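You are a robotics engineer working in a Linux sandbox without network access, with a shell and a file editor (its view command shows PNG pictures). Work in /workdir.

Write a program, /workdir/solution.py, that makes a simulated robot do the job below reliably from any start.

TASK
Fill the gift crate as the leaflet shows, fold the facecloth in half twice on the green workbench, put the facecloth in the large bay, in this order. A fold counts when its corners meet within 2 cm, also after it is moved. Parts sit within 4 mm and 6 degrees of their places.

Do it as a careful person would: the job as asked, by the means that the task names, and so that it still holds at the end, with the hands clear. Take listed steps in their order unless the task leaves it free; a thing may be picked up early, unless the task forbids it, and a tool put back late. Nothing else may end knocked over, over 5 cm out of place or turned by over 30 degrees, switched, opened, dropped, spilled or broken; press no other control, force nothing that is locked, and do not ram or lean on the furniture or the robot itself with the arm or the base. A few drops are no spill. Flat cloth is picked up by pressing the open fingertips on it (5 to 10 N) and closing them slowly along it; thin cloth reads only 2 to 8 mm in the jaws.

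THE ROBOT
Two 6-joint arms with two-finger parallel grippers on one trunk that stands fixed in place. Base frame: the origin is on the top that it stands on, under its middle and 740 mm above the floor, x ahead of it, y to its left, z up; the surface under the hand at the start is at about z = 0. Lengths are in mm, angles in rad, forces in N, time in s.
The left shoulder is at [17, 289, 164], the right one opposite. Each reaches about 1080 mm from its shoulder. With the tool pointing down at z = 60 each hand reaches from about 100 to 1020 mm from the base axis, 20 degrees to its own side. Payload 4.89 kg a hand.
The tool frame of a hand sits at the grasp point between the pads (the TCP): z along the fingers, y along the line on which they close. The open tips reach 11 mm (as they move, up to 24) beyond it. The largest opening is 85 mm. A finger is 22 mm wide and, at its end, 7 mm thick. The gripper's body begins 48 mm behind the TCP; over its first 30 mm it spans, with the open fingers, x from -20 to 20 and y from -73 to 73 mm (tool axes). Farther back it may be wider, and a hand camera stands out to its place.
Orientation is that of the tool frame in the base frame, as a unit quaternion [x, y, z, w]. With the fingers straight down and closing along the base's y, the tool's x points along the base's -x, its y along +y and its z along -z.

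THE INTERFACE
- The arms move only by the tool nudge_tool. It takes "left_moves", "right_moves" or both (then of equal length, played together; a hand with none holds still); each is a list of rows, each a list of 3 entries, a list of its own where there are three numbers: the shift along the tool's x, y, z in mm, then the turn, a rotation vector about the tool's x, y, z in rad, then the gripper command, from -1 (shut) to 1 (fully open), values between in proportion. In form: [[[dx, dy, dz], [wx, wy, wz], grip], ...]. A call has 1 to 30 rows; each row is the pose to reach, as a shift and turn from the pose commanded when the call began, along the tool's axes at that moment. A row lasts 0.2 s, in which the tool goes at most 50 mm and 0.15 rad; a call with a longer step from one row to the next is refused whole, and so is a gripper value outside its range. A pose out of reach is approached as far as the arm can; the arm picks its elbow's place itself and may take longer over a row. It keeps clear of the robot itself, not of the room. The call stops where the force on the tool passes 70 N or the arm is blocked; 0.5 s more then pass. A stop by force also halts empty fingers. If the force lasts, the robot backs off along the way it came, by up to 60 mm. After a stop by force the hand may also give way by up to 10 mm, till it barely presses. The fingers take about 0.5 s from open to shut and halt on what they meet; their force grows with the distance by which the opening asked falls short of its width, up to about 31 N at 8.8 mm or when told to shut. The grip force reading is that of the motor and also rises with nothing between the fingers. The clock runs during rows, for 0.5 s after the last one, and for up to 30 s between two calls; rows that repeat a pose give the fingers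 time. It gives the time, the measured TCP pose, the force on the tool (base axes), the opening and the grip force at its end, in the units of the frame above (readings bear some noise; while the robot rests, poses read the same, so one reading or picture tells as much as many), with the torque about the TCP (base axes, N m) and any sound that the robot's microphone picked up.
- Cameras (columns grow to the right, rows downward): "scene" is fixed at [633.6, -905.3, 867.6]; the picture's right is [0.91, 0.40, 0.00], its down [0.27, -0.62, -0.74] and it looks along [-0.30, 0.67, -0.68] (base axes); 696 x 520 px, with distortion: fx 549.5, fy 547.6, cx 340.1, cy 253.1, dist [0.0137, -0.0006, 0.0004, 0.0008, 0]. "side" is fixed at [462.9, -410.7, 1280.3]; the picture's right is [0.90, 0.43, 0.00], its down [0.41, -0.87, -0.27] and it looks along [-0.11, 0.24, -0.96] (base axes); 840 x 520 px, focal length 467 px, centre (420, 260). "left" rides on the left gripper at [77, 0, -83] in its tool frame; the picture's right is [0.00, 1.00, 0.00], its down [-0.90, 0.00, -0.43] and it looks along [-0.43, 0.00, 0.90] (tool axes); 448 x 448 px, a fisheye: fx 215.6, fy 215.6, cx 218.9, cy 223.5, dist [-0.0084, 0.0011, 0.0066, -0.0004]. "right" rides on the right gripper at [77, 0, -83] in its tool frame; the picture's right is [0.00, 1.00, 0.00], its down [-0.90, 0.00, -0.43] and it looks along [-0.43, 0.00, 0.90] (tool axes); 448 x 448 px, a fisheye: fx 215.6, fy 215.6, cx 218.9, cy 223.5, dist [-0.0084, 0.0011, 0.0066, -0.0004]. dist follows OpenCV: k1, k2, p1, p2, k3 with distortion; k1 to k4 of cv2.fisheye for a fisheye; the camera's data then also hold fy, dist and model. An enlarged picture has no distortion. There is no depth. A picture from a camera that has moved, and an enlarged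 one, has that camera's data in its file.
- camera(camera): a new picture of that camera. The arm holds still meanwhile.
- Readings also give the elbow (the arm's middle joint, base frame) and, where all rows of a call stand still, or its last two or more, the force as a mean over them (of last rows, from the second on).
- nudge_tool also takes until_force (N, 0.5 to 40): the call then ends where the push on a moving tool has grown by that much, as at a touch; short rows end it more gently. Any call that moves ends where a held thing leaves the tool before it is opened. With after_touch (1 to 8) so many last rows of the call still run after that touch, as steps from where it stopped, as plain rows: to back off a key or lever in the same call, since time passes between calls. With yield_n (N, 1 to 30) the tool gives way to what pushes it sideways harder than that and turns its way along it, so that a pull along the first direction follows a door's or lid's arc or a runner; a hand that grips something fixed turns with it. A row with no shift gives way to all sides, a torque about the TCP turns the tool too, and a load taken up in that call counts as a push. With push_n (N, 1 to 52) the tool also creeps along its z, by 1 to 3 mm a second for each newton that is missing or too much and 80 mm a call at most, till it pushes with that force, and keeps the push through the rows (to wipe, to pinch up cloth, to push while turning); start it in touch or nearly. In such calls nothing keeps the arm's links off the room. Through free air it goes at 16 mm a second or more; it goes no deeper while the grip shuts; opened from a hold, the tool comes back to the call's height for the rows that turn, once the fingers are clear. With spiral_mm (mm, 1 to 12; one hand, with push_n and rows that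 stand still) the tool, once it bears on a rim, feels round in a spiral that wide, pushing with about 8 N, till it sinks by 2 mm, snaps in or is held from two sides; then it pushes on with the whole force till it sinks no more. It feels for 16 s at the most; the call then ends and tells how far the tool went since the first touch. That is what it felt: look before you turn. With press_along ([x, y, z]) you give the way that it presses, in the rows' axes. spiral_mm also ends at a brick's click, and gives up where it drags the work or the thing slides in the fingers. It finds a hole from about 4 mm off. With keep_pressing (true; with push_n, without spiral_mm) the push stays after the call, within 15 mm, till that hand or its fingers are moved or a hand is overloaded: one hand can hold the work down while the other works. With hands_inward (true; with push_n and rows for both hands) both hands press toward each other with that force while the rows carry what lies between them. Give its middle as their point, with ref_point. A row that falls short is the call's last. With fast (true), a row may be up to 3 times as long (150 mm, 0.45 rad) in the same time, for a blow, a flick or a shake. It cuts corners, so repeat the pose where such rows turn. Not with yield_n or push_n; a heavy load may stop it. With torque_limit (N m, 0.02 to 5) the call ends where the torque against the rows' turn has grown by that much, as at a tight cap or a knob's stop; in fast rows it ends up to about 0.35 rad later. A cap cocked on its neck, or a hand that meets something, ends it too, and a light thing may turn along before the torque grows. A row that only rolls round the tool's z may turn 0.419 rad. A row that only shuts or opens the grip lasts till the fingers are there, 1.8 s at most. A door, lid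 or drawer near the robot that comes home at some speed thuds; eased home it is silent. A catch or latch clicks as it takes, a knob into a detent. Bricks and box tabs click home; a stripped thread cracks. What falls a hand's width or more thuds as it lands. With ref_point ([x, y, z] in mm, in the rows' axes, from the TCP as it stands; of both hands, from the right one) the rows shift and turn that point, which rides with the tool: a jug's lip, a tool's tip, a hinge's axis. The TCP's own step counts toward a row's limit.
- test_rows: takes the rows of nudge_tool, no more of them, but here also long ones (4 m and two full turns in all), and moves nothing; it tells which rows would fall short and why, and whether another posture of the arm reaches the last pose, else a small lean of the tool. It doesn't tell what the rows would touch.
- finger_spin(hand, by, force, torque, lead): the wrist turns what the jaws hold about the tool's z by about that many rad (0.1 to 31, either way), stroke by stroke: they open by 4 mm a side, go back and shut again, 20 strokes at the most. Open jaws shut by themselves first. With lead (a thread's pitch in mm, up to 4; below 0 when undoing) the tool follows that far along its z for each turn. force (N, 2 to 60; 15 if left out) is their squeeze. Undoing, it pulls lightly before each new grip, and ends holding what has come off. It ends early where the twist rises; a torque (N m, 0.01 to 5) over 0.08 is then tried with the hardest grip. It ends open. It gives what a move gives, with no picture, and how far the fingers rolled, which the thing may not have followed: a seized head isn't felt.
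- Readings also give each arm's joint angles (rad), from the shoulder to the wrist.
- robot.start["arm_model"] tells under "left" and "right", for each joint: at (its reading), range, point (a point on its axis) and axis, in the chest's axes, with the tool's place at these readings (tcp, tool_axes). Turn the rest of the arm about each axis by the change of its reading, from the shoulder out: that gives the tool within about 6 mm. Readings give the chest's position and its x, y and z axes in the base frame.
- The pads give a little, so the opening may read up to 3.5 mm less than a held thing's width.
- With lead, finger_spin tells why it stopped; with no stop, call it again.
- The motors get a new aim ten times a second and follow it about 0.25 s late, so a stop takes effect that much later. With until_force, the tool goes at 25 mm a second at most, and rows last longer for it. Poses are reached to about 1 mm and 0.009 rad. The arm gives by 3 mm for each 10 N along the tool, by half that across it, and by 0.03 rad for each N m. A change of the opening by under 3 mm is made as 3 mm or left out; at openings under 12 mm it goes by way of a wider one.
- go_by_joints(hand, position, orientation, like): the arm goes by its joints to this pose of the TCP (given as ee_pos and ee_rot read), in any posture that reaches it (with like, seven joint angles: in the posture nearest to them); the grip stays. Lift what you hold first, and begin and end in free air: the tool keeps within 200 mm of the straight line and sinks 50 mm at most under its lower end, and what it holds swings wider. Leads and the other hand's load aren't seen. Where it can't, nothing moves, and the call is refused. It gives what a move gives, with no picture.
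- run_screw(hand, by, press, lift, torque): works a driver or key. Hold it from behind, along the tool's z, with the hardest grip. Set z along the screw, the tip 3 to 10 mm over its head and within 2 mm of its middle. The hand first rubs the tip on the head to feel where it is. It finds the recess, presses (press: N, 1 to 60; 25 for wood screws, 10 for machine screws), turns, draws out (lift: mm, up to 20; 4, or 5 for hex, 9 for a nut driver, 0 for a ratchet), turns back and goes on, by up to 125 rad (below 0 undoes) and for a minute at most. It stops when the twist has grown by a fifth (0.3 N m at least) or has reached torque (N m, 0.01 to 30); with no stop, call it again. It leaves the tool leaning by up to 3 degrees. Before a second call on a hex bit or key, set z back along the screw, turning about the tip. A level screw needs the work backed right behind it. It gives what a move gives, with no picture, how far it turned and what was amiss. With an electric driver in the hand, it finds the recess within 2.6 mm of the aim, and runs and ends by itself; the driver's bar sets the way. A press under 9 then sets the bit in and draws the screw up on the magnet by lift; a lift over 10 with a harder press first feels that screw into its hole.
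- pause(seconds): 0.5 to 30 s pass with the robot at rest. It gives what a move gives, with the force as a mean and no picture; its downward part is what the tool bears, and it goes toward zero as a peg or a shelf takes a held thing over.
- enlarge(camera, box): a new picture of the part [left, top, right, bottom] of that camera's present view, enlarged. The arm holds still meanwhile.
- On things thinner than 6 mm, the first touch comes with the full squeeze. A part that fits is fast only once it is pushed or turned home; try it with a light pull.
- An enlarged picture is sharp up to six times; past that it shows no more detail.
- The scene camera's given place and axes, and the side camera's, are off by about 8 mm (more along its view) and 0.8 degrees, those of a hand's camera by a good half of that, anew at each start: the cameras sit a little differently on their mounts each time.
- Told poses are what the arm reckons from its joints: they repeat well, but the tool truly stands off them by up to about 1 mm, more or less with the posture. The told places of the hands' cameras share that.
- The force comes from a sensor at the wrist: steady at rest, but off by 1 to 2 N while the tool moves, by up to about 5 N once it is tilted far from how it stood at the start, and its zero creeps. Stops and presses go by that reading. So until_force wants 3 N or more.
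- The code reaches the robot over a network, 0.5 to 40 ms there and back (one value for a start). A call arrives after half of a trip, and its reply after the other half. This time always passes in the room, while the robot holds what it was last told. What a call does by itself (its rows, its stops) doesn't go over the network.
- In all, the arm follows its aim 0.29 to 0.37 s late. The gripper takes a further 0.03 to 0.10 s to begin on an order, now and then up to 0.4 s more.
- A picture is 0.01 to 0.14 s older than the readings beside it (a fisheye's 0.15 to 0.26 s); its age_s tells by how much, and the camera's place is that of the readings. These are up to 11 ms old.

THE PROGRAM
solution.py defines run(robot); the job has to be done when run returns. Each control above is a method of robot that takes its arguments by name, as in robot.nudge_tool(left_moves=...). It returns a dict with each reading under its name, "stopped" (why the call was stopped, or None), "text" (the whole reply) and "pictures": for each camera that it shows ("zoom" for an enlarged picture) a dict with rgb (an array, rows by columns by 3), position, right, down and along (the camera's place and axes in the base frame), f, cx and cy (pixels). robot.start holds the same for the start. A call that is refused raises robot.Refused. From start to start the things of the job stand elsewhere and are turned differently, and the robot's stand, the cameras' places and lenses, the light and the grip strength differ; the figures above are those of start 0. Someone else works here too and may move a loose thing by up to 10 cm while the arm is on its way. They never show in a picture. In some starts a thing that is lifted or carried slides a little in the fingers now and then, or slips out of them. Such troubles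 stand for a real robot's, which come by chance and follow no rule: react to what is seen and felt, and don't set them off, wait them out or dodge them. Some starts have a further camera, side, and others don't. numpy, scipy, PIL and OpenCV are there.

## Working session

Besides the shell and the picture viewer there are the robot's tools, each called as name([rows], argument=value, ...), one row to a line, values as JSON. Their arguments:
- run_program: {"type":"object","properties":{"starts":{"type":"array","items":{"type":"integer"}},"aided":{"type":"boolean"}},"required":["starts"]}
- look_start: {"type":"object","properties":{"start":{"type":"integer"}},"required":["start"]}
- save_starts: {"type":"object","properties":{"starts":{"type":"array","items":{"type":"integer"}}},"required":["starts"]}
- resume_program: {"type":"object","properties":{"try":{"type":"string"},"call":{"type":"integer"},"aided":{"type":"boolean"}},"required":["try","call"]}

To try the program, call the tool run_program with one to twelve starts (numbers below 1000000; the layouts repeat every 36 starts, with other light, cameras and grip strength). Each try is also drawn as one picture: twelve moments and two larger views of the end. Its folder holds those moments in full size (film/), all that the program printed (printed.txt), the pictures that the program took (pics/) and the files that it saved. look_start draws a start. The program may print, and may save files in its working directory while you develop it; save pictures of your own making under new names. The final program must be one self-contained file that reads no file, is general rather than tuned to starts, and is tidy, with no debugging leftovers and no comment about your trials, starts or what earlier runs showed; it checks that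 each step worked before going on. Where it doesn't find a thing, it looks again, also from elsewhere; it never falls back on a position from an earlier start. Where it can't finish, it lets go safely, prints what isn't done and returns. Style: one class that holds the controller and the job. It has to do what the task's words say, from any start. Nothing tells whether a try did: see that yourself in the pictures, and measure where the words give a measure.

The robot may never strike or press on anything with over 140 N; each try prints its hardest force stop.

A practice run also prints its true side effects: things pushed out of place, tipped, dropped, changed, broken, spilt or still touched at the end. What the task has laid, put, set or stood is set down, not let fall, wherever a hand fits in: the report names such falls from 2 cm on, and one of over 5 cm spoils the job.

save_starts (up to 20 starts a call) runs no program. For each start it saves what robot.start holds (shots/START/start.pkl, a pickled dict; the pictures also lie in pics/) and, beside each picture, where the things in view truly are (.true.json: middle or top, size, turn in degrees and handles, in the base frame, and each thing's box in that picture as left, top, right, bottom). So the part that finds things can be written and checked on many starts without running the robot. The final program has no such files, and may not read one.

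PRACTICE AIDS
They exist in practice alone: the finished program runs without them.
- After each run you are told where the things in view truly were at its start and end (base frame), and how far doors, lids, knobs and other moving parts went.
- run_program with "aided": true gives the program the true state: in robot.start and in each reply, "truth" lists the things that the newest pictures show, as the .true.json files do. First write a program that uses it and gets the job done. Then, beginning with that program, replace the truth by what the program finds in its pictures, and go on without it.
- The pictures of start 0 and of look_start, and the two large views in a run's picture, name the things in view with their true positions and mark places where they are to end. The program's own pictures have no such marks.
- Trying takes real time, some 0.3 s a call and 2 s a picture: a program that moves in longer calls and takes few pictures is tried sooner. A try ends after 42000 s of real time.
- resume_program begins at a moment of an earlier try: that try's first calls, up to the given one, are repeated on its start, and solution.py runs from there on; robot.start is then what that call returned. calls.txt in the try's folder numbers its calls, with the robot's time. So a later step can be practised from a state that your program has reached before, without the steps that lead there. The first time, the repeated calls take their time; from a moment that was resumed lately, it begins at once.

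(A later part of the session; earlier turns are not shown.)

```bash
cd /workdir && cat parts/00_head.py parts/10_motion.py
```

```text
"""Fill the gift crate, fold the facecloth in half twice and lay it in the large bay.

A pose is [x, y, z, lean_x, lean_y, yaw]: the tool points straight down, is turned by yaw
about the vertical and then leant by the level rotation vector (lean_x, lean_y).
Lengths are in mm, angles in rad, forces in N.
"""
import itertools

import cv2
import numpy as np
from scipy import ndimage
from scipy.optimize import least_squares
from scipy.spatial.distance import cdist
from scipy.spatial.transform import Rotation

HANDS = ("left", "right")
UP = np.array([0.0, 0.0, 1.0])
TOOL_DOWN = np.diag([-1.0, 1.0, -1.0])
FULL_GAP = 85.0

MOUNT_SLACK = (5.0, 5.0, 8.0, 0.01, 0.01, 0.01)
SLACK_FREE = (30.0, 30.0, 10.0, 0.2, 0.2, 0.4)
SLACK_NEAR = (5.0, 5.0, 3.0, 0.05, 0.05, 0.1)
SLACK_FIXED = (0.3, 0.3, 0.3, 0.003, 0.003, 0.003)
SLACK_LEVEL = (30.0, 30.0, 0.01, 1e-4, 1e-4, 0.3)
SLACK_RESTING = (10.0, 10.0, 0.2, 0.002, 0.002, 0.2)
SLACK_COARSE = (30.0, 30.0, 5.0, 0.01, 0.01, 0.3)

NAMES = {"long": "long divider", "short": "short divider", "pink": "pink bottle", "teal": "teal flask",
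         "orange": "orange bottle", "purple": "purple jar", "blue": "blue bottle"}

# Hue, its spread and the least saturation.
COLOURS = {"wood": (42.0, 12.5, 0.25), "brown": (20.0, 10.0, 0.28), "orange": (24.0, 9.0, 0.58),
           "bench": (132.0, 34.0, 0.08), "teal": (177.0, 11.0, 0.45), "blue": (218.0, 16.0, 0.4),
           "purple": (272.0, 20.0, 0.3), "pink": (342.0, 20.0, 0.18), "white": (0.0, 180.0, 0.0)}

BOARD_TOP = 8.0
CRATE_HALF = (126.0, 129.0, 20.0)
CRATE_FLOOR, SLOT_TOP, CRATE_RIM = 5.0, 36.5, 40.0
DIVIDERS = {"long": (122.5, 2.0, 18.0), "short": (22.5, 2.0, 18.0)}
# Radius, heights of shoulder and neck, radius of the cap, whole height.
BOTTLES = {"pink": (19.2, 52.0, 62.0, 10.1, 84.0), "teal": (20.0, 71.0, 79.0, 12.0, 96.0),
           "orange": (19.8, 59.5, 67.0, 16.7, 86.0), "purple": (20.5, 39.0, 41.5, 20.3, 56.0),
           "blue": (19.5, 52.0, 61.0, 13.8, 78.0)}
# The leaflet's steps: each part with its place in the crate, x towards the large bay, and its turn.
STEPS = ([("long", -72.0, 0.0, np.pi / 2)] + [("short", -97.0, y, 0.0) for y in (-75.0, -25.0, 25.0, 75.0)]
         + [(kind, -97.0, 50.0 * bay - 100.0, 0.0) for bay, kind in enumerate(("pink", "teal", "orange", "purple", "blue"))])
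LEAFLET_HALF = 210.0
LEAFLET_FACE = ((96.0, 2.0), (-45.0, 265.0))
CLOTH_SIDE = 300.0
# A pinch: the opening it starts with, and how far it lies from the side and from the held edge of the cloth.
PINCH_GAP, PINCH_ASIDE, PINCH_INSET = 50.0, 24.0, 33.0
FOLD_ASIDE, FOLD_INSET = 20.0, 46.0
P = dict(off1=4.0, skew=0.0, gap1=50.0, tilt1=0.4, off2=7.0, gap2=66.0, tilt2=0.7, reach3=62.0, tilt3=0.26, gap3=78.0, push3=16.0)


class Job:
    """The controller of both arms and the job that they do."""

    def __init__(self, robot):
        self.robot = robot
        self.start = robot.start
        self.now = dict(robot.start)
        self.gap = {hand: FULL_GAP for hand in HANDS}
        self.mount = {hand: np.zeros(6) for hand in HANDS}
        self.lens = {hand: self.lens_in_tool(hand) for hand in HANDS}
        self.gain = {hand: np.ones(3) for hand in HANDS}
        self.held = {hand: None for hand in HANDS}
        self.things = {}
        self.bench = np.zeros((0, 2), np.float32)
        self.cloth = None
        self.lane = self.strip = None
        self.seated = []
        self.tried = []
        self.obstacles = {"mast": self.rings([(z, 36.0) for z in np.arange(0.0, 1000.0, 40.0)])[::3]}

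    # ------------------------------------------------------------------ geometry

    @staticmethod
    def turn(vector):
        return Rotation.from_rotvec(vector).as_matrix()

    @staticmethod
    def unit(vector):
        vector = np.asarray(vector, float)
        return vector / max(np.linalg.norm(vector), 1e-9)

    @staticmethod
    def heading(angle):
        return np.array([np.cos(angle), np.sin(angle), 0.0])

    @staticmethod
    def bearing(vector):
        return float(np.arctan2(vector[1], vector[0]))

    @staticmethod
    def wrap(angle, near=0.0, period=2 * np.pi):
        return near + (angle - near + period / 2) % period - period / 2

    @staticmethod
    def at(point, z=None, yaw=0.0, lean=(0.0, 0.0)):
        """A pose at this point, or over it at the height z."""
        return np.array([point[0], point[1], point[2] if z is None else z, lean[0], lean[1], yaw], float)

    @staticmethod
    def shifted(pose, shift):
        return np.asarray(pose, float) + np.r_[shift, 0.0, 0.0, 0.0]

    def near(self, pose, other):
        """The same pose with its yaw changed by whole turns to that of another."""
        return self.at(pose, None, self.wrap(pose[5], other[5]), pose[3:5])

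    def lean_to(self, way, angle):
        """The lean that swings the fingertips towards a level direction."""
        return (np.cross(self.unit([way[0], way[1], 0.0]), UP) * angle)[:2]

    def axes(self, pose):
        return self.turn([pose[3], pose[4], 0.0]) @ self.turn([0.0, 0.0, pose[5]]) @ TOOL_DOWN

    def pose_of(self, hand, point, axes):
        """The pose with these tool axes, its yaw in the range that the wrist has there."""
        swing = np.cross(-UP, axes[:, 2])
        lean = self.unit(swing) * np.arctan2(np.linalg.norm(swing), -axes[2, 2])
        yaw = self.bearing((self.turn(-lean) @ axes @ TOOL_DOWN)[:, 0])
        return self.unwound(hand, self.at(point, None, yaw, lean))

    # ------------------------------------------------------------------ the arms' shape

    @staticmethod
    def other(hand):
        return HANDS[1 - HANDS.index(hand)]

    @staticmethod
    def base(hand):
        return np.array([60.0, 420.0 if hand == "left" else -420.0, 164.0])

    def outward(self, hand, point):
        """The heading of the arm that holds its tool upright at this point."""
        way = np.asarray(point[:2]) - self.base(hand)[:2]
        aside = np.arcsin(134.0 / max(np.linalg.norm(way), 134.0))
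        return self.bearing(way) + (aside if hand == "left" else -aside)

    def twist(self, hand, pose):
        """How far the wrist is rolled from the middle of its range, in the sense of the yaw."""
        axes = self.axes(pose)
        cross = np.cross(axes[:, 2], np.cross(UP, self.heading(self.outward(hand, pose[:3] - 242.0 * axes[:, 2]))))
        return -np.arctan2(cross @ axes[:, 1], -cross @ axes[:, 0])

    def unwound(self, hand, pose):
        """The same pose with its yaw changed by whole turns into the range of the wrist."""
        twist = self.twist(hand, pose)
        return self.at(pose, None, self.wrap(pose[5] - twist, self.outward(hand, pose)) + twist, pose[3:5])

    def posture(self, hand, pose):
        """Joint angles and link capsules of the elbow-up arm at a pose; None if out of reach."""
        side = 1.0 if hand == "right" else -1.0
        axes, base = self.axes(pose), self.base(hand)
        wrist = pose[:3] - 242.0 * axes[:, 2]
        if np.linalg.norm((wrist - base)[:2]) < 150.0:
            return None
        heading = self.outward(hand, wrist)
        ahead = self.heading(heading)
        inward = side * np.cross(UP, ahead)
        cross = side * np.cross(axes[:, 2], inward)
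        if np.linalg.norm(cross) < 0.25:
            return None
        cross = self.unit(cross)
        knuckle = wrist - 100.0 * cross
        forearm_end = knuckle - 127.0 * inward
        out, rise = (forearm_end - base) @ ahead, forearm_end[2] - base[2]
        span = np.hypot(out, rise)
        if not 170.0 < span < 795.0:
            return None
        shoulder_lean = np.arctan2(out, rise) - np.arccos((425.0**2 + span**2 - 392.0**2) / (850.0 * span))
        elbow_bend = np.pi - np.arccos((425.0**2 + 392.0**2 - span**2) / (850.0 * 392.0))
        pitch = shoulder_lean + elbow_bend - np.arctan2(cross @ ahead, cross[2]) + np.pi / 2
        bend = np.arccos(np.clip(axes[:, 2] @ inward, -1.0, 1.0))
        roll = side * np.arctan2(cross @ axes[:, 1], -cross @ axes[:, 0])
        joints = np.array([side * heading, shoulder_lean, 0.0, elbow_bend, pitch, bend, roll])
        limits = np.array(self.start["arm_model"][hand]["range"])
        if np.any((joints < limits[:, 0] + 0.03)[[0, 1, 3, 4, 5, 6]] | (joints > limits[:, 1] - 0.03)[[0, 1, 3, 4, 5, 6]]):
            return None
        shoulder = base + 138.0 * inward
        elbow = shoulder + 425.0 * (np.sin(shoulder_lean) * ahead + np.cos(shoulder_lean) * UP)
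        camera = pose[:3] + axes @ [80.0, 0.0, -98.0]
        links = [(shoulder, elbow, 52.0), (shoulder + 20.0 * inward, base, 62.0), (elbow + 9.0 * inward, elbow - 111.0 * inward, 57.0),
                 (elbow - 131.0 * inward, forearm_end, 41.0), (forearm_end - 20.0 * inward, knuckle + 5.0 * inward, 43.0),
                 (knuckle - 10.0 * cross, wrist + 10.0 * cross, 43.0), (wrist - 20.0 * axes[:, 2], pose[:3] - 115.0 * axes[:, 2], 42.0),
                 (camera, pose[:3] - 125.0 * axes[:, 2], 26.0)]
        return {"joints": joints, "links": links}

    @staticmethod
    def tip_reach(gap):
        """How far the fingertips stand beyond the TCP."""
        return float(np.interp(gap, [0, 20, 43, 60, 75, 85], [24.0, 24.0, 22.0, 19.0, 15.0, 11.0]))

    def hand_boxes(self, gap):
        """The gripper as boxes (middle, half size) in the tool frame."""
        tip, half = self.tip_reach(gap), gap / 2
        boxes = [((0.0, 0.0, -70.0), (20.0, 62.0 + 0.13 * gap, 22.0))]
        for side in (-1.0, 1.0):
            boxes.append(((0.0, side * (half + 3.75), tip - 19.0), (11.0, 3.75, 19.0)))
            boxes.append(((0.0, side * (half + 10.0), tip - 38.0), (14.0, 10.0, 10.0)))
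            boxes.append(((0.0, side * (half + 17.0), tip - 58.0), (19.0, 20.0, 10.0)))
        return boxes

    @staticmethod
    def link_distance(points, a, b):
        along = np.clip((points - a) @ (b - a) / ((b - a) @ (b - a)), 0.0, 1.0)
        return np.linalg.norm(points - a - along[:, None] * (b - a), axis=1)

    def arm_spheres(self, hand, pose, gap, fingers=True):
        """An arm with its gripper as spheres: rows of middle and radius."""
        posture = self.posture(hand, pose)
        links = posture["links"] if posture else []
        spheres = [np.c_[np.linspace(a, b, 2 + int(np.linalg.norm(b - a) / 30)), np.full(2 + int(np.linalg.norm(b - a) / 30), radius)]
                   for a, b, radius in links]
        for y, z, radius in ((gap / 2, 10.0, 14.0), (gap / 2 + 8.0, -20.0, 18.0), (gap / 4 + 28.0, -55.0, 26.0), (20.0, -90.0, 34.0))[0 if fingers else 2:]:
            spheres.append(np.c_[pose[:3] + np.array([[0.0, y, z], [0.0, -y, z]]) @ self.axes(pose).T, [radius] * 2])
        return np.concatenate(spheres)

    @staticmethod
    def spheres_apart(first, second):
        return float((cdist(first[:, :3], second[:, :3]) - first[:, 3:] - second[:, 3]).min())

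    def arms_apart(self, poses, gap=FULL_GAP, fingers=True):
        return self.spheres_apart(*(self.arm_spheres(hand, poses[hand], gap, fingers) for hand in HANDS))

    def clearance(self, hand, pose, gap=FULL_GAP, ignore=(), load=True, only_arm=False):
        """The least distance of arm, gripper and load from the known things and the bench top."""
        posture = self.posture(hand, pose)
        if posture is None:
            return -1000.0
        axes = self.axes(pose)
        least = min(min(a[2], b[2]) - radius for a, b, radius in posture["links"])
        clouds = [cloud for name, cloud in self.obstacles.items() if name not in ignore]
        points = np.concatenate(clouds) if clouds else np.full((1, 3), 1e4)
        for a, b, radius in posture["links"]:
            least = min(least, self.link_distance(points[points[:, 2] > min(a[2], b[2]) - radius - 100.0], a, b)
                        .min(initial=1e4) - radius)
        if only_arm:
            return float(least)
        local = (points[np.linalg.norm(points - pose[:3], axis=1) < 260.0] - pose[:3]) @ axes
        boxes = self.hand_boxes(gap)
        if load and self.held[hand]:
            corners = self.corners(self.held[hand])
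            boxes.append(((corners.max(axis=0) + corners.min(axis=0)) / 2, np.ptp(corners, axis=0) / 2))
        for middle, half in boxes:
            beyond = np.abs(local - middle) - half
            apart = np.linalg.norm(np.maximum(beyond, 0.0), axis=1) + np.minimum(beyond.max(axis=1), 0.0)
            least = min(least, apart.min(initial=1e4))
            if middle[2] < -25.0:
                least = min(least, pose[2] + axes[2] @ middle - np.abs(axes[2]) @ half)
        return float(least)

    def way_clearance(self, hand, path, gap, floor=-np.inf):
        """The least clearance along a path, from the things and from the other arm; it ends early under the floor."""
        other, least = self.other(hand), np.inf
        spheres = self.arm_spheres(other, self.pose(other), self.gap[other])
        for a, b in zip(path, path[1:]):
            for pose in np.linspace(a, b, 2 + int(np.linalg.norm((b - a) * [1, 1, 1, 200, 200, 100]) / 30))[1:]:
                apart = self.spheres_apart(self.arm_spheres(hand, pose, gap), spheres)
                least = min(least, self.clearance(hand, pose, gap), apart - 18.0)
                if least <= floor:
                    return least
        return least

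    def ways(self, hand, here, goal):
        """Paths from one pose to another: up, across and down at first, then by ever other detours."""
        top = max(here[2], goal[2])
        for pull, rise in sorted(itertools.product((0.0, 70.0, 140.0, -80.0), (0.0, 30.0, 70.0, 130.0, 210.0, 300.0)),
                                 key=lambda way: abs(way[0]) + way[1]):
            ends = [self.at(pose, min(top + rise, max(top, 480.0)), pose[5], pose[3:5]) for pose in (here, goal)]
            middle = (ends[0] + ends[1]) / 2
            middle = self.shifted(middle, pull * self.unit((self.base(hand) - middle[:3]) * [1, 1, 0]))
            if min(here[2], goal[2]) > 230.0 and not pull and not rise:
                yield [here, goal]
            yield [here, ends[0], middle, ends[1], goal]
        chance = np.random.default_rng(0)
        for spread in np.linspace(60.0, 220.0, 250):
            vias = [self.shifted(pose, chance.uniform(-spread, spread, 3) + 60.0 * UP) for pose in (here, goal)]
            yield [here, *(self.at(via, max(via[2], 160.0), via[5], via[3:5]) for via in vias), goal]

    def plan_way(self, hand, goal, gap):
        """The first of the ways that keeps clear, or else the clearest, and its clearance."""
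        here, best = self.pose(hand), (-np.inf, [goal])
        wanted = min(28.0, self.clearance(hand, here, gap), self.way_clearance(hand, [goal, goal], gap)) - 4.0
        for number, path in enumerate(self.ways(hand, here, goal)):
            least = self.way_clearance(hand, path, gap, best[0] + 1.0)
            if least > best[0] + 1.0:
                best = (least, [pose for before, pose in zip(path, path[1:]) if np.abs(pose - before).max() > 1e-6] or [goal])
            if best[0] >= wanted or (number >= 24 and best[0] > 12.0):
                break
        return best

    # ------------------------------------------------------------------ moving

    def call(self, name, **arguments):
        reply = getattr(self.robot, name)(**arguments)
        self.now.update(reply)
        return reply

    def tool(self, hand):
        """The measured place and axes of a tool."""
        return np.array(self.now[hand + "_ee_pos"], float), Rotation.from_quat(self.now[hand + "_ee_rot"]).as_matrix()

    def pose(self, hand):
        return self.pose_of(hand, *self.tool(hand))

    def opening(self, hand):
        return self.now[hand + "_finger_gap"]

    def row(self, hand, shift=(0.0, 0.0, 0.0), turn=(0.0, 0.0, 0.0)):
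        return [[float(v) for v in shift], [float(v) for v in turn], float(2.0 * self.gap[hand] / FULL_GAP - 1.0)]

    def drive(self, paths, step=46.0, **options):
        """Lead one or both hands through equally many poses. True if they got to the end."""
        paths = {hand: [np.asarray(pose, float) for pose in path] for hand, path in paths.items()}
        last = {hand: self.pose(hand) for hand in paths}
        for _ in range(40):
            last = {hand: self.near(self.pose(hand), last[hand]) for hand in paths}
            origin = {hand: self.tool(hand) for hand in paths}
            rows = {hand: [] for hand in paths}
            first = next(iter(paths))
            while paths[first] and len(rows[first]) < 30:
                ways = {hand: path[0] - last[hand] for hand, path in paths.items()}
                count = max(1, int(np.ceil(max(max(np.linalg.norm(way[:3]) / step,
                                                   (np.linalg.norm(way[3:5]) + abs(way[5])) / min(0.135, step / 110))
                                               for way in ways.values()))))
                for hand, (place, axes) in origin.items():
                    last[hand] = last[hand] + ways[hand] / count
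                    turn = Rotation.from_matrix(axes.T @ self.axes(last[hand])).as_rotvec()
                    rows[hand].append(self.row(hand, axes.T @ (last[hand][:3] - place), turn))
                    if count == 1:
                        paths[hand].pop(0)
                if max(np.linalg.norm(made[-1][1]) for made in rows.values()) > 2.3:
                    break
            if self.call("nudge_tool", **{hand + "_moves": made for hand, made in rows.items()}, **options)["stopped"]:
                return False
            if any(np.linalg.norm(self.tool(hand)[0] - last[hand][:3]) > 12.0 for hand in paths):
                self.now["stopped"] = "it cannot get there"
                return False
            if not paths[first]:
                return True
        return False

    def move(self, hand, *path, gap=None, **options):
        if gap is not None:
            self.gap[hand] = float(gap)
        return self.drive({hand: path}, **options)

    def set_gap(self, hands, gap, rows=1, **options):
        """Open or shut one or both grippers where they stand; more rows make it slower."""
        moves = {}
        for hand in [hands] if isinstance(hands, str) else hands:
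            moves[hand + "_moves"] = []
            for between in np.linspace(self.gap[hand], gap, rows + 1)[1:]:
                self.gap[hand] = float(between)
                moves[hand + "_moves"].append(self.row(hand))
        return self.call("nudge_tool", **moves, **options)

    def go(self, hand, *path, **options):
        if not self.move(hand, *path, **options):
            raise RuntimeError(f"the {hand} arm was stopped: {self.now['stopped']}")

    def go_exactly(self, hand, goal, **options):
        for _ in range(3):
            self.go(hand, goal, **options)
            if np.abs((self.pose(hand) - goal) * [1, 1, 0.5, 60, 60, 120]).max() < 0.15:
                break

    def travel(self, hand, goal, gap=None):
        """Go to a pose by a way that keeps clear of everything known; an empty other hand makes room."""
        goal = self.unwound(hand, goal)
        widest = max(self.gap[hand], gap or 0.0)
        least, path = self.plan_way(hand, goal, widest)
        if least < 10.0 and not self.held[self.other(hand)] and not self.parked(self.other(hand)) and not self.parked(hand, goal):
            self.park(self.other(hand))
            least, path = self.plan_way(hand, goal, widest)
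        if least < -4.0:
            raise RuntimeError(f"no clear way for the {hand} arm")
        self.go(hand, *path, gap=gap, step=36.0 if self.held[hand] else 46.0)

    def home(self, hand):
        """A pose out of the way: as far to the arm's own side as the things there allow."""
        side = 1.0 if hand == "left" else -1.0
        poses = [self.at(self.base(hand) + 430.0 * self.heading(-side * angle), 420.0) for angle in (-0.1, 0.1, 0.3, 0.5, 0.7)]
        return max(poses, key=lambda pose: min(self.clearance(hand, pose, only_arm=True), 35.0))

    def parked(self, hand, pose=None):
        return np.linalg.norm((self.pose(hand) if pose is None else pose)[:3] - self.home(hand)[:3]) < 30.0

    def park(self, hand):
        if not self.parked(hand):
            self.travel(hand, self.home(hand))

    def right_arms(self):
        """Bring an arm that stands in another posture into the one with the elbow up."""
        for hand in HANDS:
            posture = self.posture(hand, self.pose(hand))
            if posture is None or np.abs(posture["joints"] - self.now[hand + "_joint angles"]).max() > 0.4:
                self.call("go_by_joints", hand=hand, position=self.home(hand)[:3].tolist(), orientation=[0, 1, 0, 0],
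                          like=self.posture(hand, self.home(hand))["joints"].tolist())
```

```bash
cd /workdir && cat parts/40_cloth.py | head -420
```

```text
    # ------------------------------------------------------------------ seeing the cloth

    def find_cloth(self):
        """The middle of the cloth, searched for from one place after another."""
        for eye in ((480.0, 330.0), (560.0, 150.0), (420.0, 520.0), (520.0, -80.0)):
            self.travel("left", self.over("left", eye, 540.0, 0.0, 0.3), gap=FULL_GAP)
            view = self.look("left")
            self.widen_bench(view)
            for pixels in self.blobs(view, "pink", 7000.0, 150000.0):
                return self.on_level(view, pixels.mean(axis=0), 10.0) * [1.0, 1.0, 0.0]
        raise RuntimeError("the facecloth was not found")

    def cloth_outline(self, view, level):
        """The outline of the cloth on a level, anticlockwise in steps of 2 mm; None unless the view shows all of it."""
        pink = cv2.resize(self.shade(view, "pink"), None, fx=2, fy=2, interpolation=cv2.INTER_LINEAR) > 0.5
        contours = cv2.findContours(cv2.morphologyEx(pink.astype(np.uint8), cv2.MORPH_OPEN, np.ones((3, 3))),
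                                    cv2.RETR_EXTERNAL, cv2.CHAIN_APPROX_NONE)[0]
        if not contours:
            return None
        outline = self.on_level(view, (max(contours, key=cv2.contourArea)[:, 0] - 0.5) / 2, level)
        area = cv2.contourArea(outline[:, :2].astype(np.float32), True)
        if abs(area) < 7000.0 or not self.visible(view, outline).all():
            return None
        outline = ndimage.gaussian_filter1d(outline[::int(np.sign(area))], 1.5, axis=0, mode="wrap") * [1.0, 1.0, 0.0]
        closed = np.r_[outline, outline[:1]]
        run = np.r_[0.0, np.cumsum(np.linalg.norm(np.diff(closed, axis=0), axis=1))]
        return np.stack([np.interp(np.arange(0.0, run[-1], 2.0), run, column) for column in closed.T], axis=1)

    def see_cloth(self, half=230.0, level=4.0):
        """Look at the cloth from above and give its outline."""
        for _ in range(4):
            middle = self.find_cloth() if self.cloth is None else self.cloth
            eyes = [middle + [x, 0.0, z] for z in (500.0, 440.0) for x in (0.0, -60.0, 60.0, -120.0)]
            views = self.look_from("left", eyes, self.patch(middle, half, half), 0.0)
            outline = self.cloth_outline(views[0], level) if views else None
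            self.cloth = None if outline is None else (outline.min(axis=0) + outline.max(axis=0)) / 2
            if outline is not None and np.linalg.norm(self.cloth - middle) < 70.0:
                return outline
            half = 270.0
        raise RuntimeError("the facecloth cannot be made out")

    def tip(self, outline, index):
        """An outline at one of its places: the lines to both sides, and how much it looks like a corner of the cloth."""
        sides, crookedness = {}, 0.0
        for sense in (1, -1):
            points = outline[(index + sense * np.arange(3, 24)) % len(outline)]
            way = np.linalg.svd(points - points.mean(axis=0), full_matrices=False)[2][0]
            sides[sense] = way * np.sign(way @ (points[-1] - points[0]))
            crookedness += np.std(points @ np.cross(UP, way))
        angle = (self.bearing(sides[-1]) - self.bearing(sides[1])) % (2 * np.pi)
        return {"index": index, "point": outline[index], "sides": sides, "angle": angle,
                "merit": -abs(angle - np.pi / 2) - 0.3 * crookedness}

    @staticmethod
    def inner_angles(outline):
        angles = 0.0
        for steps in (6, 14):
            ahead, behind = np.roll(outline, -steps, axis=0) - outline, np.roll(outline, steps, axis=0) - outline
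            angles = angles + (np.arctan2(behind[:, 1], behind[:, 0]) - np.arctan2(ahead[:, 1], ahead[:, 0])) % (2 * np.pi) / 2
        return angles

    def cloth_tips(self, outline):
        """The pointed places of an outline, the likeliest corner first."""
        angles = self.inner_angles(outline)
        indices = np.flatnonzero((angles == ndimage.minimum_filter1d(angles, 21, mode="wrap")) & (angles < 2.45))
        return sorted((self.tip(outline, index) for index in indices), key=lambda tip: -tip["merit"])

    def neighbours(self, outline):
        """Pairs of places that may be the two ends of one edge, the likeliest first; the outline runs from the one to the other.

        A hem that lies free is as long as the cloth is wide, and has no notch where other folds come over it.
        """
        tips, pairs, notches = self.cloth_tips(outline), [], np.maximum(self.inner_angles(outline) - np.pi - 0.2, 0.0)
        ends = list(itertools.permutations(tips, 2))
        ends += [(tip, self.tip(outline, (tip["index"] + sense * 125) % len(outline)))[::sense] for tip in tips[:2] for sense in (1, -1)]
        for first, second in ends:
            steps = np.arange(1 + (second["index"] - first["index"]) % len(outline))
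            if 130.0 < np.linalg.norm(second["point"] - first["point"]) < CLOTH_SIDE + 25.0:
                worse, better = sorted((first["merit"], second["merit"]))
                pairs.append((0.7 * worse + 1.5 * better - abs(2.0 * len(steps) - CLOTH_SIDE) / 70.0
                              - 2.0 * notches[(first["index"] + steps) % len(outline)].max(), first, second))
        return [pair[1:] for pair in sorted(pairs, key=lambda pair: -pair[0])]

    @staticmethod
    def rectangle(outline):
        """The places where an outline comes nearest to the corners of its bounding rectangle, and how well it fills them."""
        points = outline[:, :2].astype(np.float32)
        frame = cv2.minAreaRect(points)
        indices = np.sort(cdist(cv2.boxPoints(frame), points).argmin(axis=1))
        return indices, cv2.contourArea(points) / np.prod(frame[1])

    # ------------------------------------------------------------------ handling the cloth with both hands

    def pinch_place(self, tip, sense):
        """Where the fingers pinch near a tip, and the way along the held edge, which leaves the tip in this sense."""
        along = tip["sides"][sense]
        inward = self.turn(UP * sense * np.arctan2(PINCH_INSET, PINCH_ASIDE) * min(tip["angle"] / (np.pi / 2), 1.0)) @ along
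        return tip["point"] + np.hypot(PINCH_ASIDE, PINCH_INSET) * inward, along

    def pinch_pose(self, hand, place, along, lean, flip=0):
        """The pose with the shut fingertips at a place, closing across a way."""
        return self.unwound(hand, self.backed(self.at(place, None, self.bearing(along) + flip * np.pi, lean), self.tip_reach(0.0)))

    def leans(self, hand, place, along):
        """The leans that a hand may take: to pinch only such as keep its fingertips level."""
        leans = [np.zeros(2)] + [self.lean_to(along, angle) for angle in (0.15, -0.15, 0.3, -0.3, 0.45, -0.45, 0.6, -0.6)]
        if place[2] > 50.0:
            leans += [self.lean_to(place - self.base(hand), angle) for angle in (0.15, 0.3, 0.45, 0.6)]
        if place[2] > 0.0:
            leans += [lean + self.lean_to(np.cross(UP, along), tilt) for lean in leans[:7] for tilt in (0.25, -0.25)]
        return leans

    def stance(self, places, flips):
        """Poses of the hands for these places, ways and tilts, leant as little as will do; None if no lean helps."""
        options = [[(lean @ lean, hand, self.pinch_pose(hand, place, along, lean + tilt, flips[hand]), {}) for lean in self.leans(hand, place, along)]
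                   for hand, (place, along, tilt) in places.items()]
        for choice in sorted(itertools.product(*options), key=lambda choice: sum(option[0] for option in choice)):
            for _, hand, pose, known in choice:
                if not known:
                    known.update(clear=self.clearance(hand, pose, PINCH_GAP - 8.0) > 5.0, arm=self.arm_spheres(hand, pose, PINCH_GAP))
            if all(option[3]["clear"] for option in choice) and (len(choice) < 2 or self.spheres_apart(choice[0][3]["arm"], choice[1][3]["arm"]) > 32.0):
                return {hand: pose for _, hand, pose, _ in choice}
        return None

    def stances(self, stations, flips):
        """The stances at a row of stations; None unless they and the ways between them are clear."""
        found = []
        for places in stations:
            found.append(self.stance(places, flips))
            if found[-1] is None:
                return None
        for before, after in zip(found, found[1:]):
            if any(abs(after[hand][5] - pose[5]) > np.pi for hand, pose in before.items()):
                return None
            for share in (0.25, 0.5, 0.75):
                poses = {hand: pose + share * (after[hand] - pose) for hand, pose in before.items()}
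                if (min(self.clearance(hand, pose, PINCH_GAP - 8.0) for hand, pose in poses.items()) < 2.0
                        or (len(poses) > 1 and self.arms_apart(poses, PINCH_GAP) < 24.0)):
                    return None
        return found

    def edge(self, corners):
        """The edge from one corner to the next, as its middle and heading; ahead of it, to its left, lies the cloth."""
        return np.r_[(corners[0][:2] + corners[1][:2]) / 2, self.bearing(corners[1] - corners[0])]

    def by_edge(self, edge, along=0.0, ahead=0.0, height=0.0):
        return np.r_[edge[:2], height] + along * self.heading(edge[2]) + ahead * self.heading(edge[2] + np.pi / 2)

    def moved_edge(self, edge, along=0.0, ahead=0.0, turn=0.0):
        return np.r_[self.by_edge(edge, along, ahead)[:2], edge[2] + turn]

    def blend(self, first, second, share):
        return first + share * (np.r_[second[:2], self.wrap(second[2], first[2])] - first)

    def station(self, offsets, edge, ahead, height, tilt=0.0):
        """The places of hands at these offsets along an edge, so far ahead of it and above it, with the fingertips swung ahead by the tilt."""
        return {hand: (self.by_edge(edge, offset, ahead, height), -np.copysign(1.0, offset) * self.heading(edge[2]),
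                       self.lean_to(self.heading(edge[2] + np.pi / 2), tilt)) for hand, offset in offsets.items()}

    def plan_lead(self, stations):
        """Stances for a row of stations, with the hands turned whichever way round leans them least; None if there are none."""
        plans = [self.stances(stations, dict(zip(stations[0], flips))) for flips in itertools.product((0, 1), repeat=len(stations[0]))]
        return min(filter(None, plans), default=None,
                   key=lambda stances: sum(np.linalg.norm(pose[3:5]) for stance in stances for pose in stance.values()))

    def station_room(self, places):
        """The room of both arms at a station, with the leans that suit best."""
        options = []
        for hand, (place, along, tilt) in places.items():
            poses = {lean: self.pinch_pose(hand, place, along, tilt + self.lean_to(along, lean)) for lean in (0.0, 0.2, 0.45)}
            options.append([(self.clearance(hand, pose, PINCH_GAP), lean, self.arm_spheres(hand, pose, PINCH_GAP)) for lean, pose in poses.items()])
        return max(min(left[0], right[0], self.spheres_apart(left[2], right[2]) - 25.0) - 10.0 * (left[1] + right[1])
                   if min(left[0], right[0]) > -50.0 else -100.0 for left, right in itertools.product(*options))

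    def lines(self, depth, margin, stations):
        """Lines on the left of the crate beside which cloth of this depth lies free, the handiest for these stations first."""
        others = np.r_[self.obstacles["crate"][::3], self.obstacles["leaflet"][:29], self.rings([(0.0, 110.0)]) + self.base("left")]
        half, options = np.array([CLOTH_SIDE / 2, depth / 2]), []
        for x, angle in itertools.product(np.arange(380.0, 560.0, 20.0), (0.0, -0.2, -0.4, -0.6, -0.8)):
            axes, free = self.turn(UP * angle), []
            for y in np.arange(130.0, 340.0, 5.0):
                line = np.array([x, self.things["crate"]["place"][1] + y, angle])
                middle = self.by_edge(line, 0.0, depth / 2)
                room = min(self.bench_room(middle + self.patch(0.0, *half) @ axes.T), (np.abs((others - middle) @ axes)[:, :2] - half).max(axis=1).min())
                free += [(room, line)] * bool(room > margin)
            for room, line in free[:7:3]:
                room = min(room - 10.0, 25.0)
                for places in stations(line):
                    room = min(room, self.station_room(places)) if room > -15.0 else room
                options.append((room - np.linalg.norm(line[:2] - self.base("right")[:2]) / 40.0, line))
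        return [line for _, line in sorted(options, key=lambda option: -option[0])]

    def lane_station(self, lane, width, along, height):
        """Both hands across the lane, the right one near its edge."""
        return self.station({"left": width, "right": -0.0}, self.moved_edge(lane, along, PINCH_ASIDE, np.pi / 2), 0.0, height)

    def spread_path(self, lane, width):
        """Stations that hang the cloth over the near end of the lane and draw it down along that."""
        length = CLOTH_SIDE - PINCH_INSET - PINCH_GAP / 2
        path = ((-CLOTH_SIDE / 2 - 25.0, length + 50.0), (-CLOTH_SIDE / 2 - 20.0, length - 5.0), (50.0, 30.0), (length - CLOTH_SIDE / 2, 10.0))
        return [self.lane_station(lane, width, along, height) for along, height in path]

    def choose_places(self):
        """Choose the lane in which the cloth is spread and the line along which it is folded."""
        width, half = CLOTH_SIDE - 2 * PINCH_ASIDE, CLOTH_SIDE / 2
        lanes = self.lines(CLOTH_SIDE, 10.0, lambda line: self.spread_path(line, width)[::-1] + [
            self.lane_station(line, width, FOLD_INSET - half - 10.0, height) for height in (0.0, 90.0)])
        if not lanes:
            raise RuntimeError("there is no room on the bench to fold the facecloth")
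        self.lane = lanes[0]

    def lead(self, stances, step=22.0):
        paths = {hand: [self.pose(hand)] for hand in stances[0]}
        for stance, (hand, path) in itertools.product(stances, paths.items()):
            path.append(self.near(stance[hand], path[-1]))
        if not self.drive({hand: path[1:] for hand, path in paths.items()}, step=step):
            raise RuntimeError(f"the arms were stopped: {self.now['stopped']}")

    def carry(self, stances, step=22.0):
        self.lead(stances, step)
        if any(self.opening(hand) < 1.0 for hand in stances[0]):
            raise RuntimeError("the fingers do not hold the facecloth")

    def moved(self, stance, shift):
        return {hand: self.shifted(pose, shift) for hand, pose in stance.items()}

    def come_over(self, high, gap):
        for hand in high:
            self.travel(hand, high[hand], gap=gap)

    def touch(self, low):
        """Bring the open fingertips down on the cloth."""
        self.lead([self.moved(low, UP * 30.0)], 30.0)
        for hand, pose in low.items():
            self.move(hand, self.near(self.shifted(pose, -UP * 12.0), self.pose(hand)), step=4.0, until_force=4.0)

    def pinch(self, low):
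        """Press the open fingertips on the cloth and shut them slowly."""
        self.touch(low)
        self.set_gap(list(low), 0.0, rows=5, push_n=7.0)

    def work_jaws(self, hands, gap, still, push):
        """Open or shut the fingers slowly while they press on the cloth; the finger on one side stays where it is."""
        moves, first = {hand + "_moves": [] for hand in hands}, dict(self.gap)
        for share, hand in itertools.product(np.arange(-3, 13) / 8, hands):
            self.gap[hand] = first[hand] + (gap - first[hand]) * float(np.clip(share - 0.125, 0.0, 1.0))
            shift = np.sign(self.tool(hand)[1][:, 1] @ still) * (first[hand] - gap) / 2
            moves[hand + "_moves"].append(self.row(hand, (0.0, np.clip(share, 0.0, 1.0) * shift, 0.0)))
        if self.call("nudge_tool", **moves, push_n=push)["stopped"]:
            self.set_gap(hands, gap, rows=2)

    def rise(self, hands):
        self.lead([{hand: self.shifted(self.pose(hand), UP * rise) for hand in hands} for rise in (30.0, 110.0)], 25.0)

    def stand_by(self):
        """Take the right arm out of the view of the cloth."""
        self.park("right")

    def spread(self, outline):
        """Lift the cloth by what seems an edge, pull that straight, and draw the cloth down in the lane."""
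        across = self.heading(self.lane[2] + np.pi / 2)
        for first, second in self.neighbours(outline)[:4]:
            places = (self.pinch_place(first, 1), self.pinch_place(second, -1))
            width = np.linalg.norm(places[0][0] - places[1][0])
            grips = dict(zip(HANDS[::-1 if (places[1][0] - places[0][0]) @ across > 0.0 else 1], places))
            start = [{hand: (grips[hand][0] + UP * height, grips[hand][1], np.zeros(2)) for hand in HANDS} for height in (0.0, 90.0)]
            stances = self.plan_lead(start + self.spread_path(self.lane, width))
            if stances:
                break
        else:
            raise RuntimeError("the hands cannot both reach the facecloth")
        self.come_over(stances[1], PINCH_GAP)
        self.pinch(stances[0])
        self.carry(stances[1:2])
        self.carry(stances[2:3])
        pose = self.pose("left")
        self.move("left", self.shifted(pose, (380.0 - width) * across), step=5.0, until_force=4.0)
        wider = self.pose("left")[:3] - pose[:3] - 6.0 * across
        self.lead([dict(stance, left=self.shifted(stance["left"], wider)) for stance in stances[2:]])
        self.set_gap(HANDS, PINCH_GAP + 8.0, rows=4)
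        self.rise(HANDS)
        self.cloth = self.by_edge(self.lane, 0.0, CLOTH_SIDE / 2)

    def corner_near(self, view, guess, outward, level=4.0):
        """The outermost point of the cloth in a level direction, near a guess; None if no corner is seen there."""
        span = np.arange(-55.0, 56.0)
        points = guess + np.stack(np.broadcast_arrays(span[:, None], span[None, :], level), axis=-1)
        pink = ndimage.binary_opening(self.sample(self.shade(view, "pink"), self.project(view, points)) > 0.5, np.ones((3, 3)))
        if not 0.02 < pink.mean() < 0.75:
            return None
        corner = points[pink][np.argsort(points[pink] @ outward)[-8:]].mean(axis=0) * [1.0, 1.0, 0.0]
        return corner if np.abs(corner - guess).max() < 50.0 and self.visible(view, corner + self.patch(0.0, 8.0, 8.0)).all() else None

    def see_ends(self, hands, corners, level=4.0):
        """The ends of an edge of the cloth, each as the nearest of these hands sees it near a guess."""
        edge, ends = self.edge(corners), []
        for corner, sign in zip(corners, (-1.0, 1.0)):
            hand = min(hands, key=lambda hand: np.linalg.norm((self.pose(hand)[:3] - corner)[:2]))
            ends.append(self.corner_near(self.look(hand, corner, 60.0), corner, self.by_edge(edge, sign, -1.0) - self.by_edge(edge), level))
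        return ends

    def home_in(self, stance, corners, level=4.0):
        """A stance at an edge, set right by where the hands over it see its ends."""
        ends = self.see_ends(stance, corners[:2], level)
        self.report("ends", corners[:2], ends)
        errors = [np.zeros(3) if end is None else end - corner for end, corner in zip(ends, corners)]
        if all(end is None for end in ends) or np.linalg.norm(errors, axis=1).max() > 20.0:
            raise RuntimeError("the facecloth does not lie as it did")
        nearest = {hand: cdist([pose[:3]], corners[:2]).argmin() for hand, pose in stance.items()}
        return {hand: self.shifted(pose, errors[nearest[hand]] * (len(stance) > 1)) for hand, pose in stance.items()}

    def scoop(self, low, high, corners, gap, push, level):
        """Take an edge by its faces: the inner fingertip holds the cloth down while the outer one turns the edge up against it."""
        forward = self.heading(self.edge(corners)[2] + np.pi / 2)
        low, high = [{hand: self.shifted(pose, -self.axes(pose)[:, 1] * np.copysign(gap / 2, self.axes(pose)[:, 1] @ forward))
                      for hand, pose in stance.items()} for stance in (low, high)]
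        self.come_over(high, gap)
        self.touch(self.home_in(low, corners, level))
        self.work_jaws(list(low), 0.0, forward, push)

    def lay_down(self, stances, way, gap=34.0):
        """Set a held edge down, open the fingers and draw them off in the way that the edge is to fall."""
        self.carry(stances, 12.0)
        self.set_gap(list(stances[0]), gap, rows=3)
        self.lead([{hand: self.shifted(self.pose(hand), out * way + rise * UP) for hand in stances[0]} for out, rise in ((22.0, 14.0), (26.0, 90.0))], 16.0)

    def plan_fold(self, crease, offsets, line, gap, tilt, low):
        """Stances that pinch the cloth on the line of a crease, lift it till its halves hang together, and draw them down from a line."""
        length = CLOTH_SIDE / 2 - gap / 2 + 5.0
        path = [(crease, 0.0, 0.0), (crease, 0.0, 90.0), (crease, 0.0, length + 25.0), (line, -25.0, length + 30.0, -tilt), (line, -20.0, length + 6.0, -tilt),
                (line, 0.42 * length, 0.79 * length, -tilt), (line, 0.73 * length, 0.48 * length, -tilt), (line, length - 6.0, low, -tilt)]
        return self.plan_lead([self.station(offsets, *stop) for stop in path])

    def fold(self, stances, gap, opening):
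        self.come_over(stances[1], gap)
        self.pinch(stances[0])
        self.carry(stances[1:2], 16.0)
        self.carry(stances[2:4], 16.0)
        self.carry(stances[4:6], 14.0)
        self.carry(stances[6:], 14.0)
        self.set_gap(HANDS, opening, rows=3)
        self.lead([{hand: self.shifted(self.backed(self.pose(hand), back), UP * rise) for hand in HANDS} for back, rise in ((35.0, 0.0), (45.0, 70.0))], 16.0)

    def plan_first_fold(self, corners):
        half = np.linalg.norm(corners[1] - corners[0]) / 2 - PINCH_ASIDE
        crease = self.moved_edge(self.edge(corners), 0.0, CLOTH_SIDE / 2 - P["off1"], P["skew"] / half)
        return self.plan_fold(crease, {"left": -half, "right": half}, self.moved_edge(self.lane, -CLOTH_SIDE / 4, CLOTH_SIDE / 2, -np.pi / 2), P["gap1"], P["tilt1"], 20.0)

    def plan_second_fold(self, corners):
        hem = self.edge(corners)
        width = np.mean([(corner - self.by_edge(hem)) @ self.heading(hem[2] + np.pi / 2) for corner in corners[2:]])
        crease = self.moved_edge(hem, -P["off2"], width / 2, -np.pi / 2)
        for tilt, order in itertools.product((P["tilt2"], P["tilt2"] - 0.2, P["tilt2"] - 0.4), (1.0, -1.0)):
            offsets = {"left": order * (width / 2 - PINCH_ASIDE), "right": order * (PINCH_ASIDE - width / 2)}
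            stances = self.plan_fold(crease, offsets, self.moved_edge(self.lane, 0.0, CLOTH_SIDE / 2 + 25.0, np.pi), P["gap2"], tilt, 26.0)
            if stances:
                return stances
        return None

    def put_away(self, corners):
        """Lift the folded cloth by the crease between its first two corners and draw it down into the large bay."""
        crate, start, reach, tilt = self.things["crate"], self.edge(corners), P["reach3"], P["tilt3"]
        end = np.r_[self.placed(crate, [27.0, 80.0, 0.0])[:2], self.bearing(-crate["axes"][:, 0])]
        hanging = CLOTH_SIDE / 2 - reach + CRATE_FLOOR
        path = [(start, reach, 0.0, tilt), (start, reach, 90.0, tilt), (start, reach + 10.0, 70.0, tilt), (start, reach + 40.0, hanging + 80.0),
                (self.blend(start, end, 0.5), 110.0, hanging + 110.0), (end, 165.0, hanging + 110.0), (end, 165.0, hanging + 14.0, tilt / 2), (end, 95.0, hanging - 18.0, tilt),
                (end, reach + 18.0, 62.0, tilt), (end, reach, CRATE_FLOOR + 23.0, tilt)]
        stances = self.plan_lead([self.station({"left": 0.0}, *stop) for stop in path])
        if stances is None:
            raise RuntimeError("the hand cannot take the facecloth to the crate")
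        self.scoop(*stances[:2], corners, P["gap3"], P["push3"], 15.0)
        self.carry(stances[2:3], 16.0)
        self.carry(stances[3:6], 16.0)
        self.carry(stances[6:7], 12.0)
        self.carry(stances[7:9], 12.0)
        self.lay_down(stances[9:], crate["axes"][:, 1] * 0.5, 44.0)
        self.cloth = self.placed(crate, [27.0, 10.0, 0.0])
```

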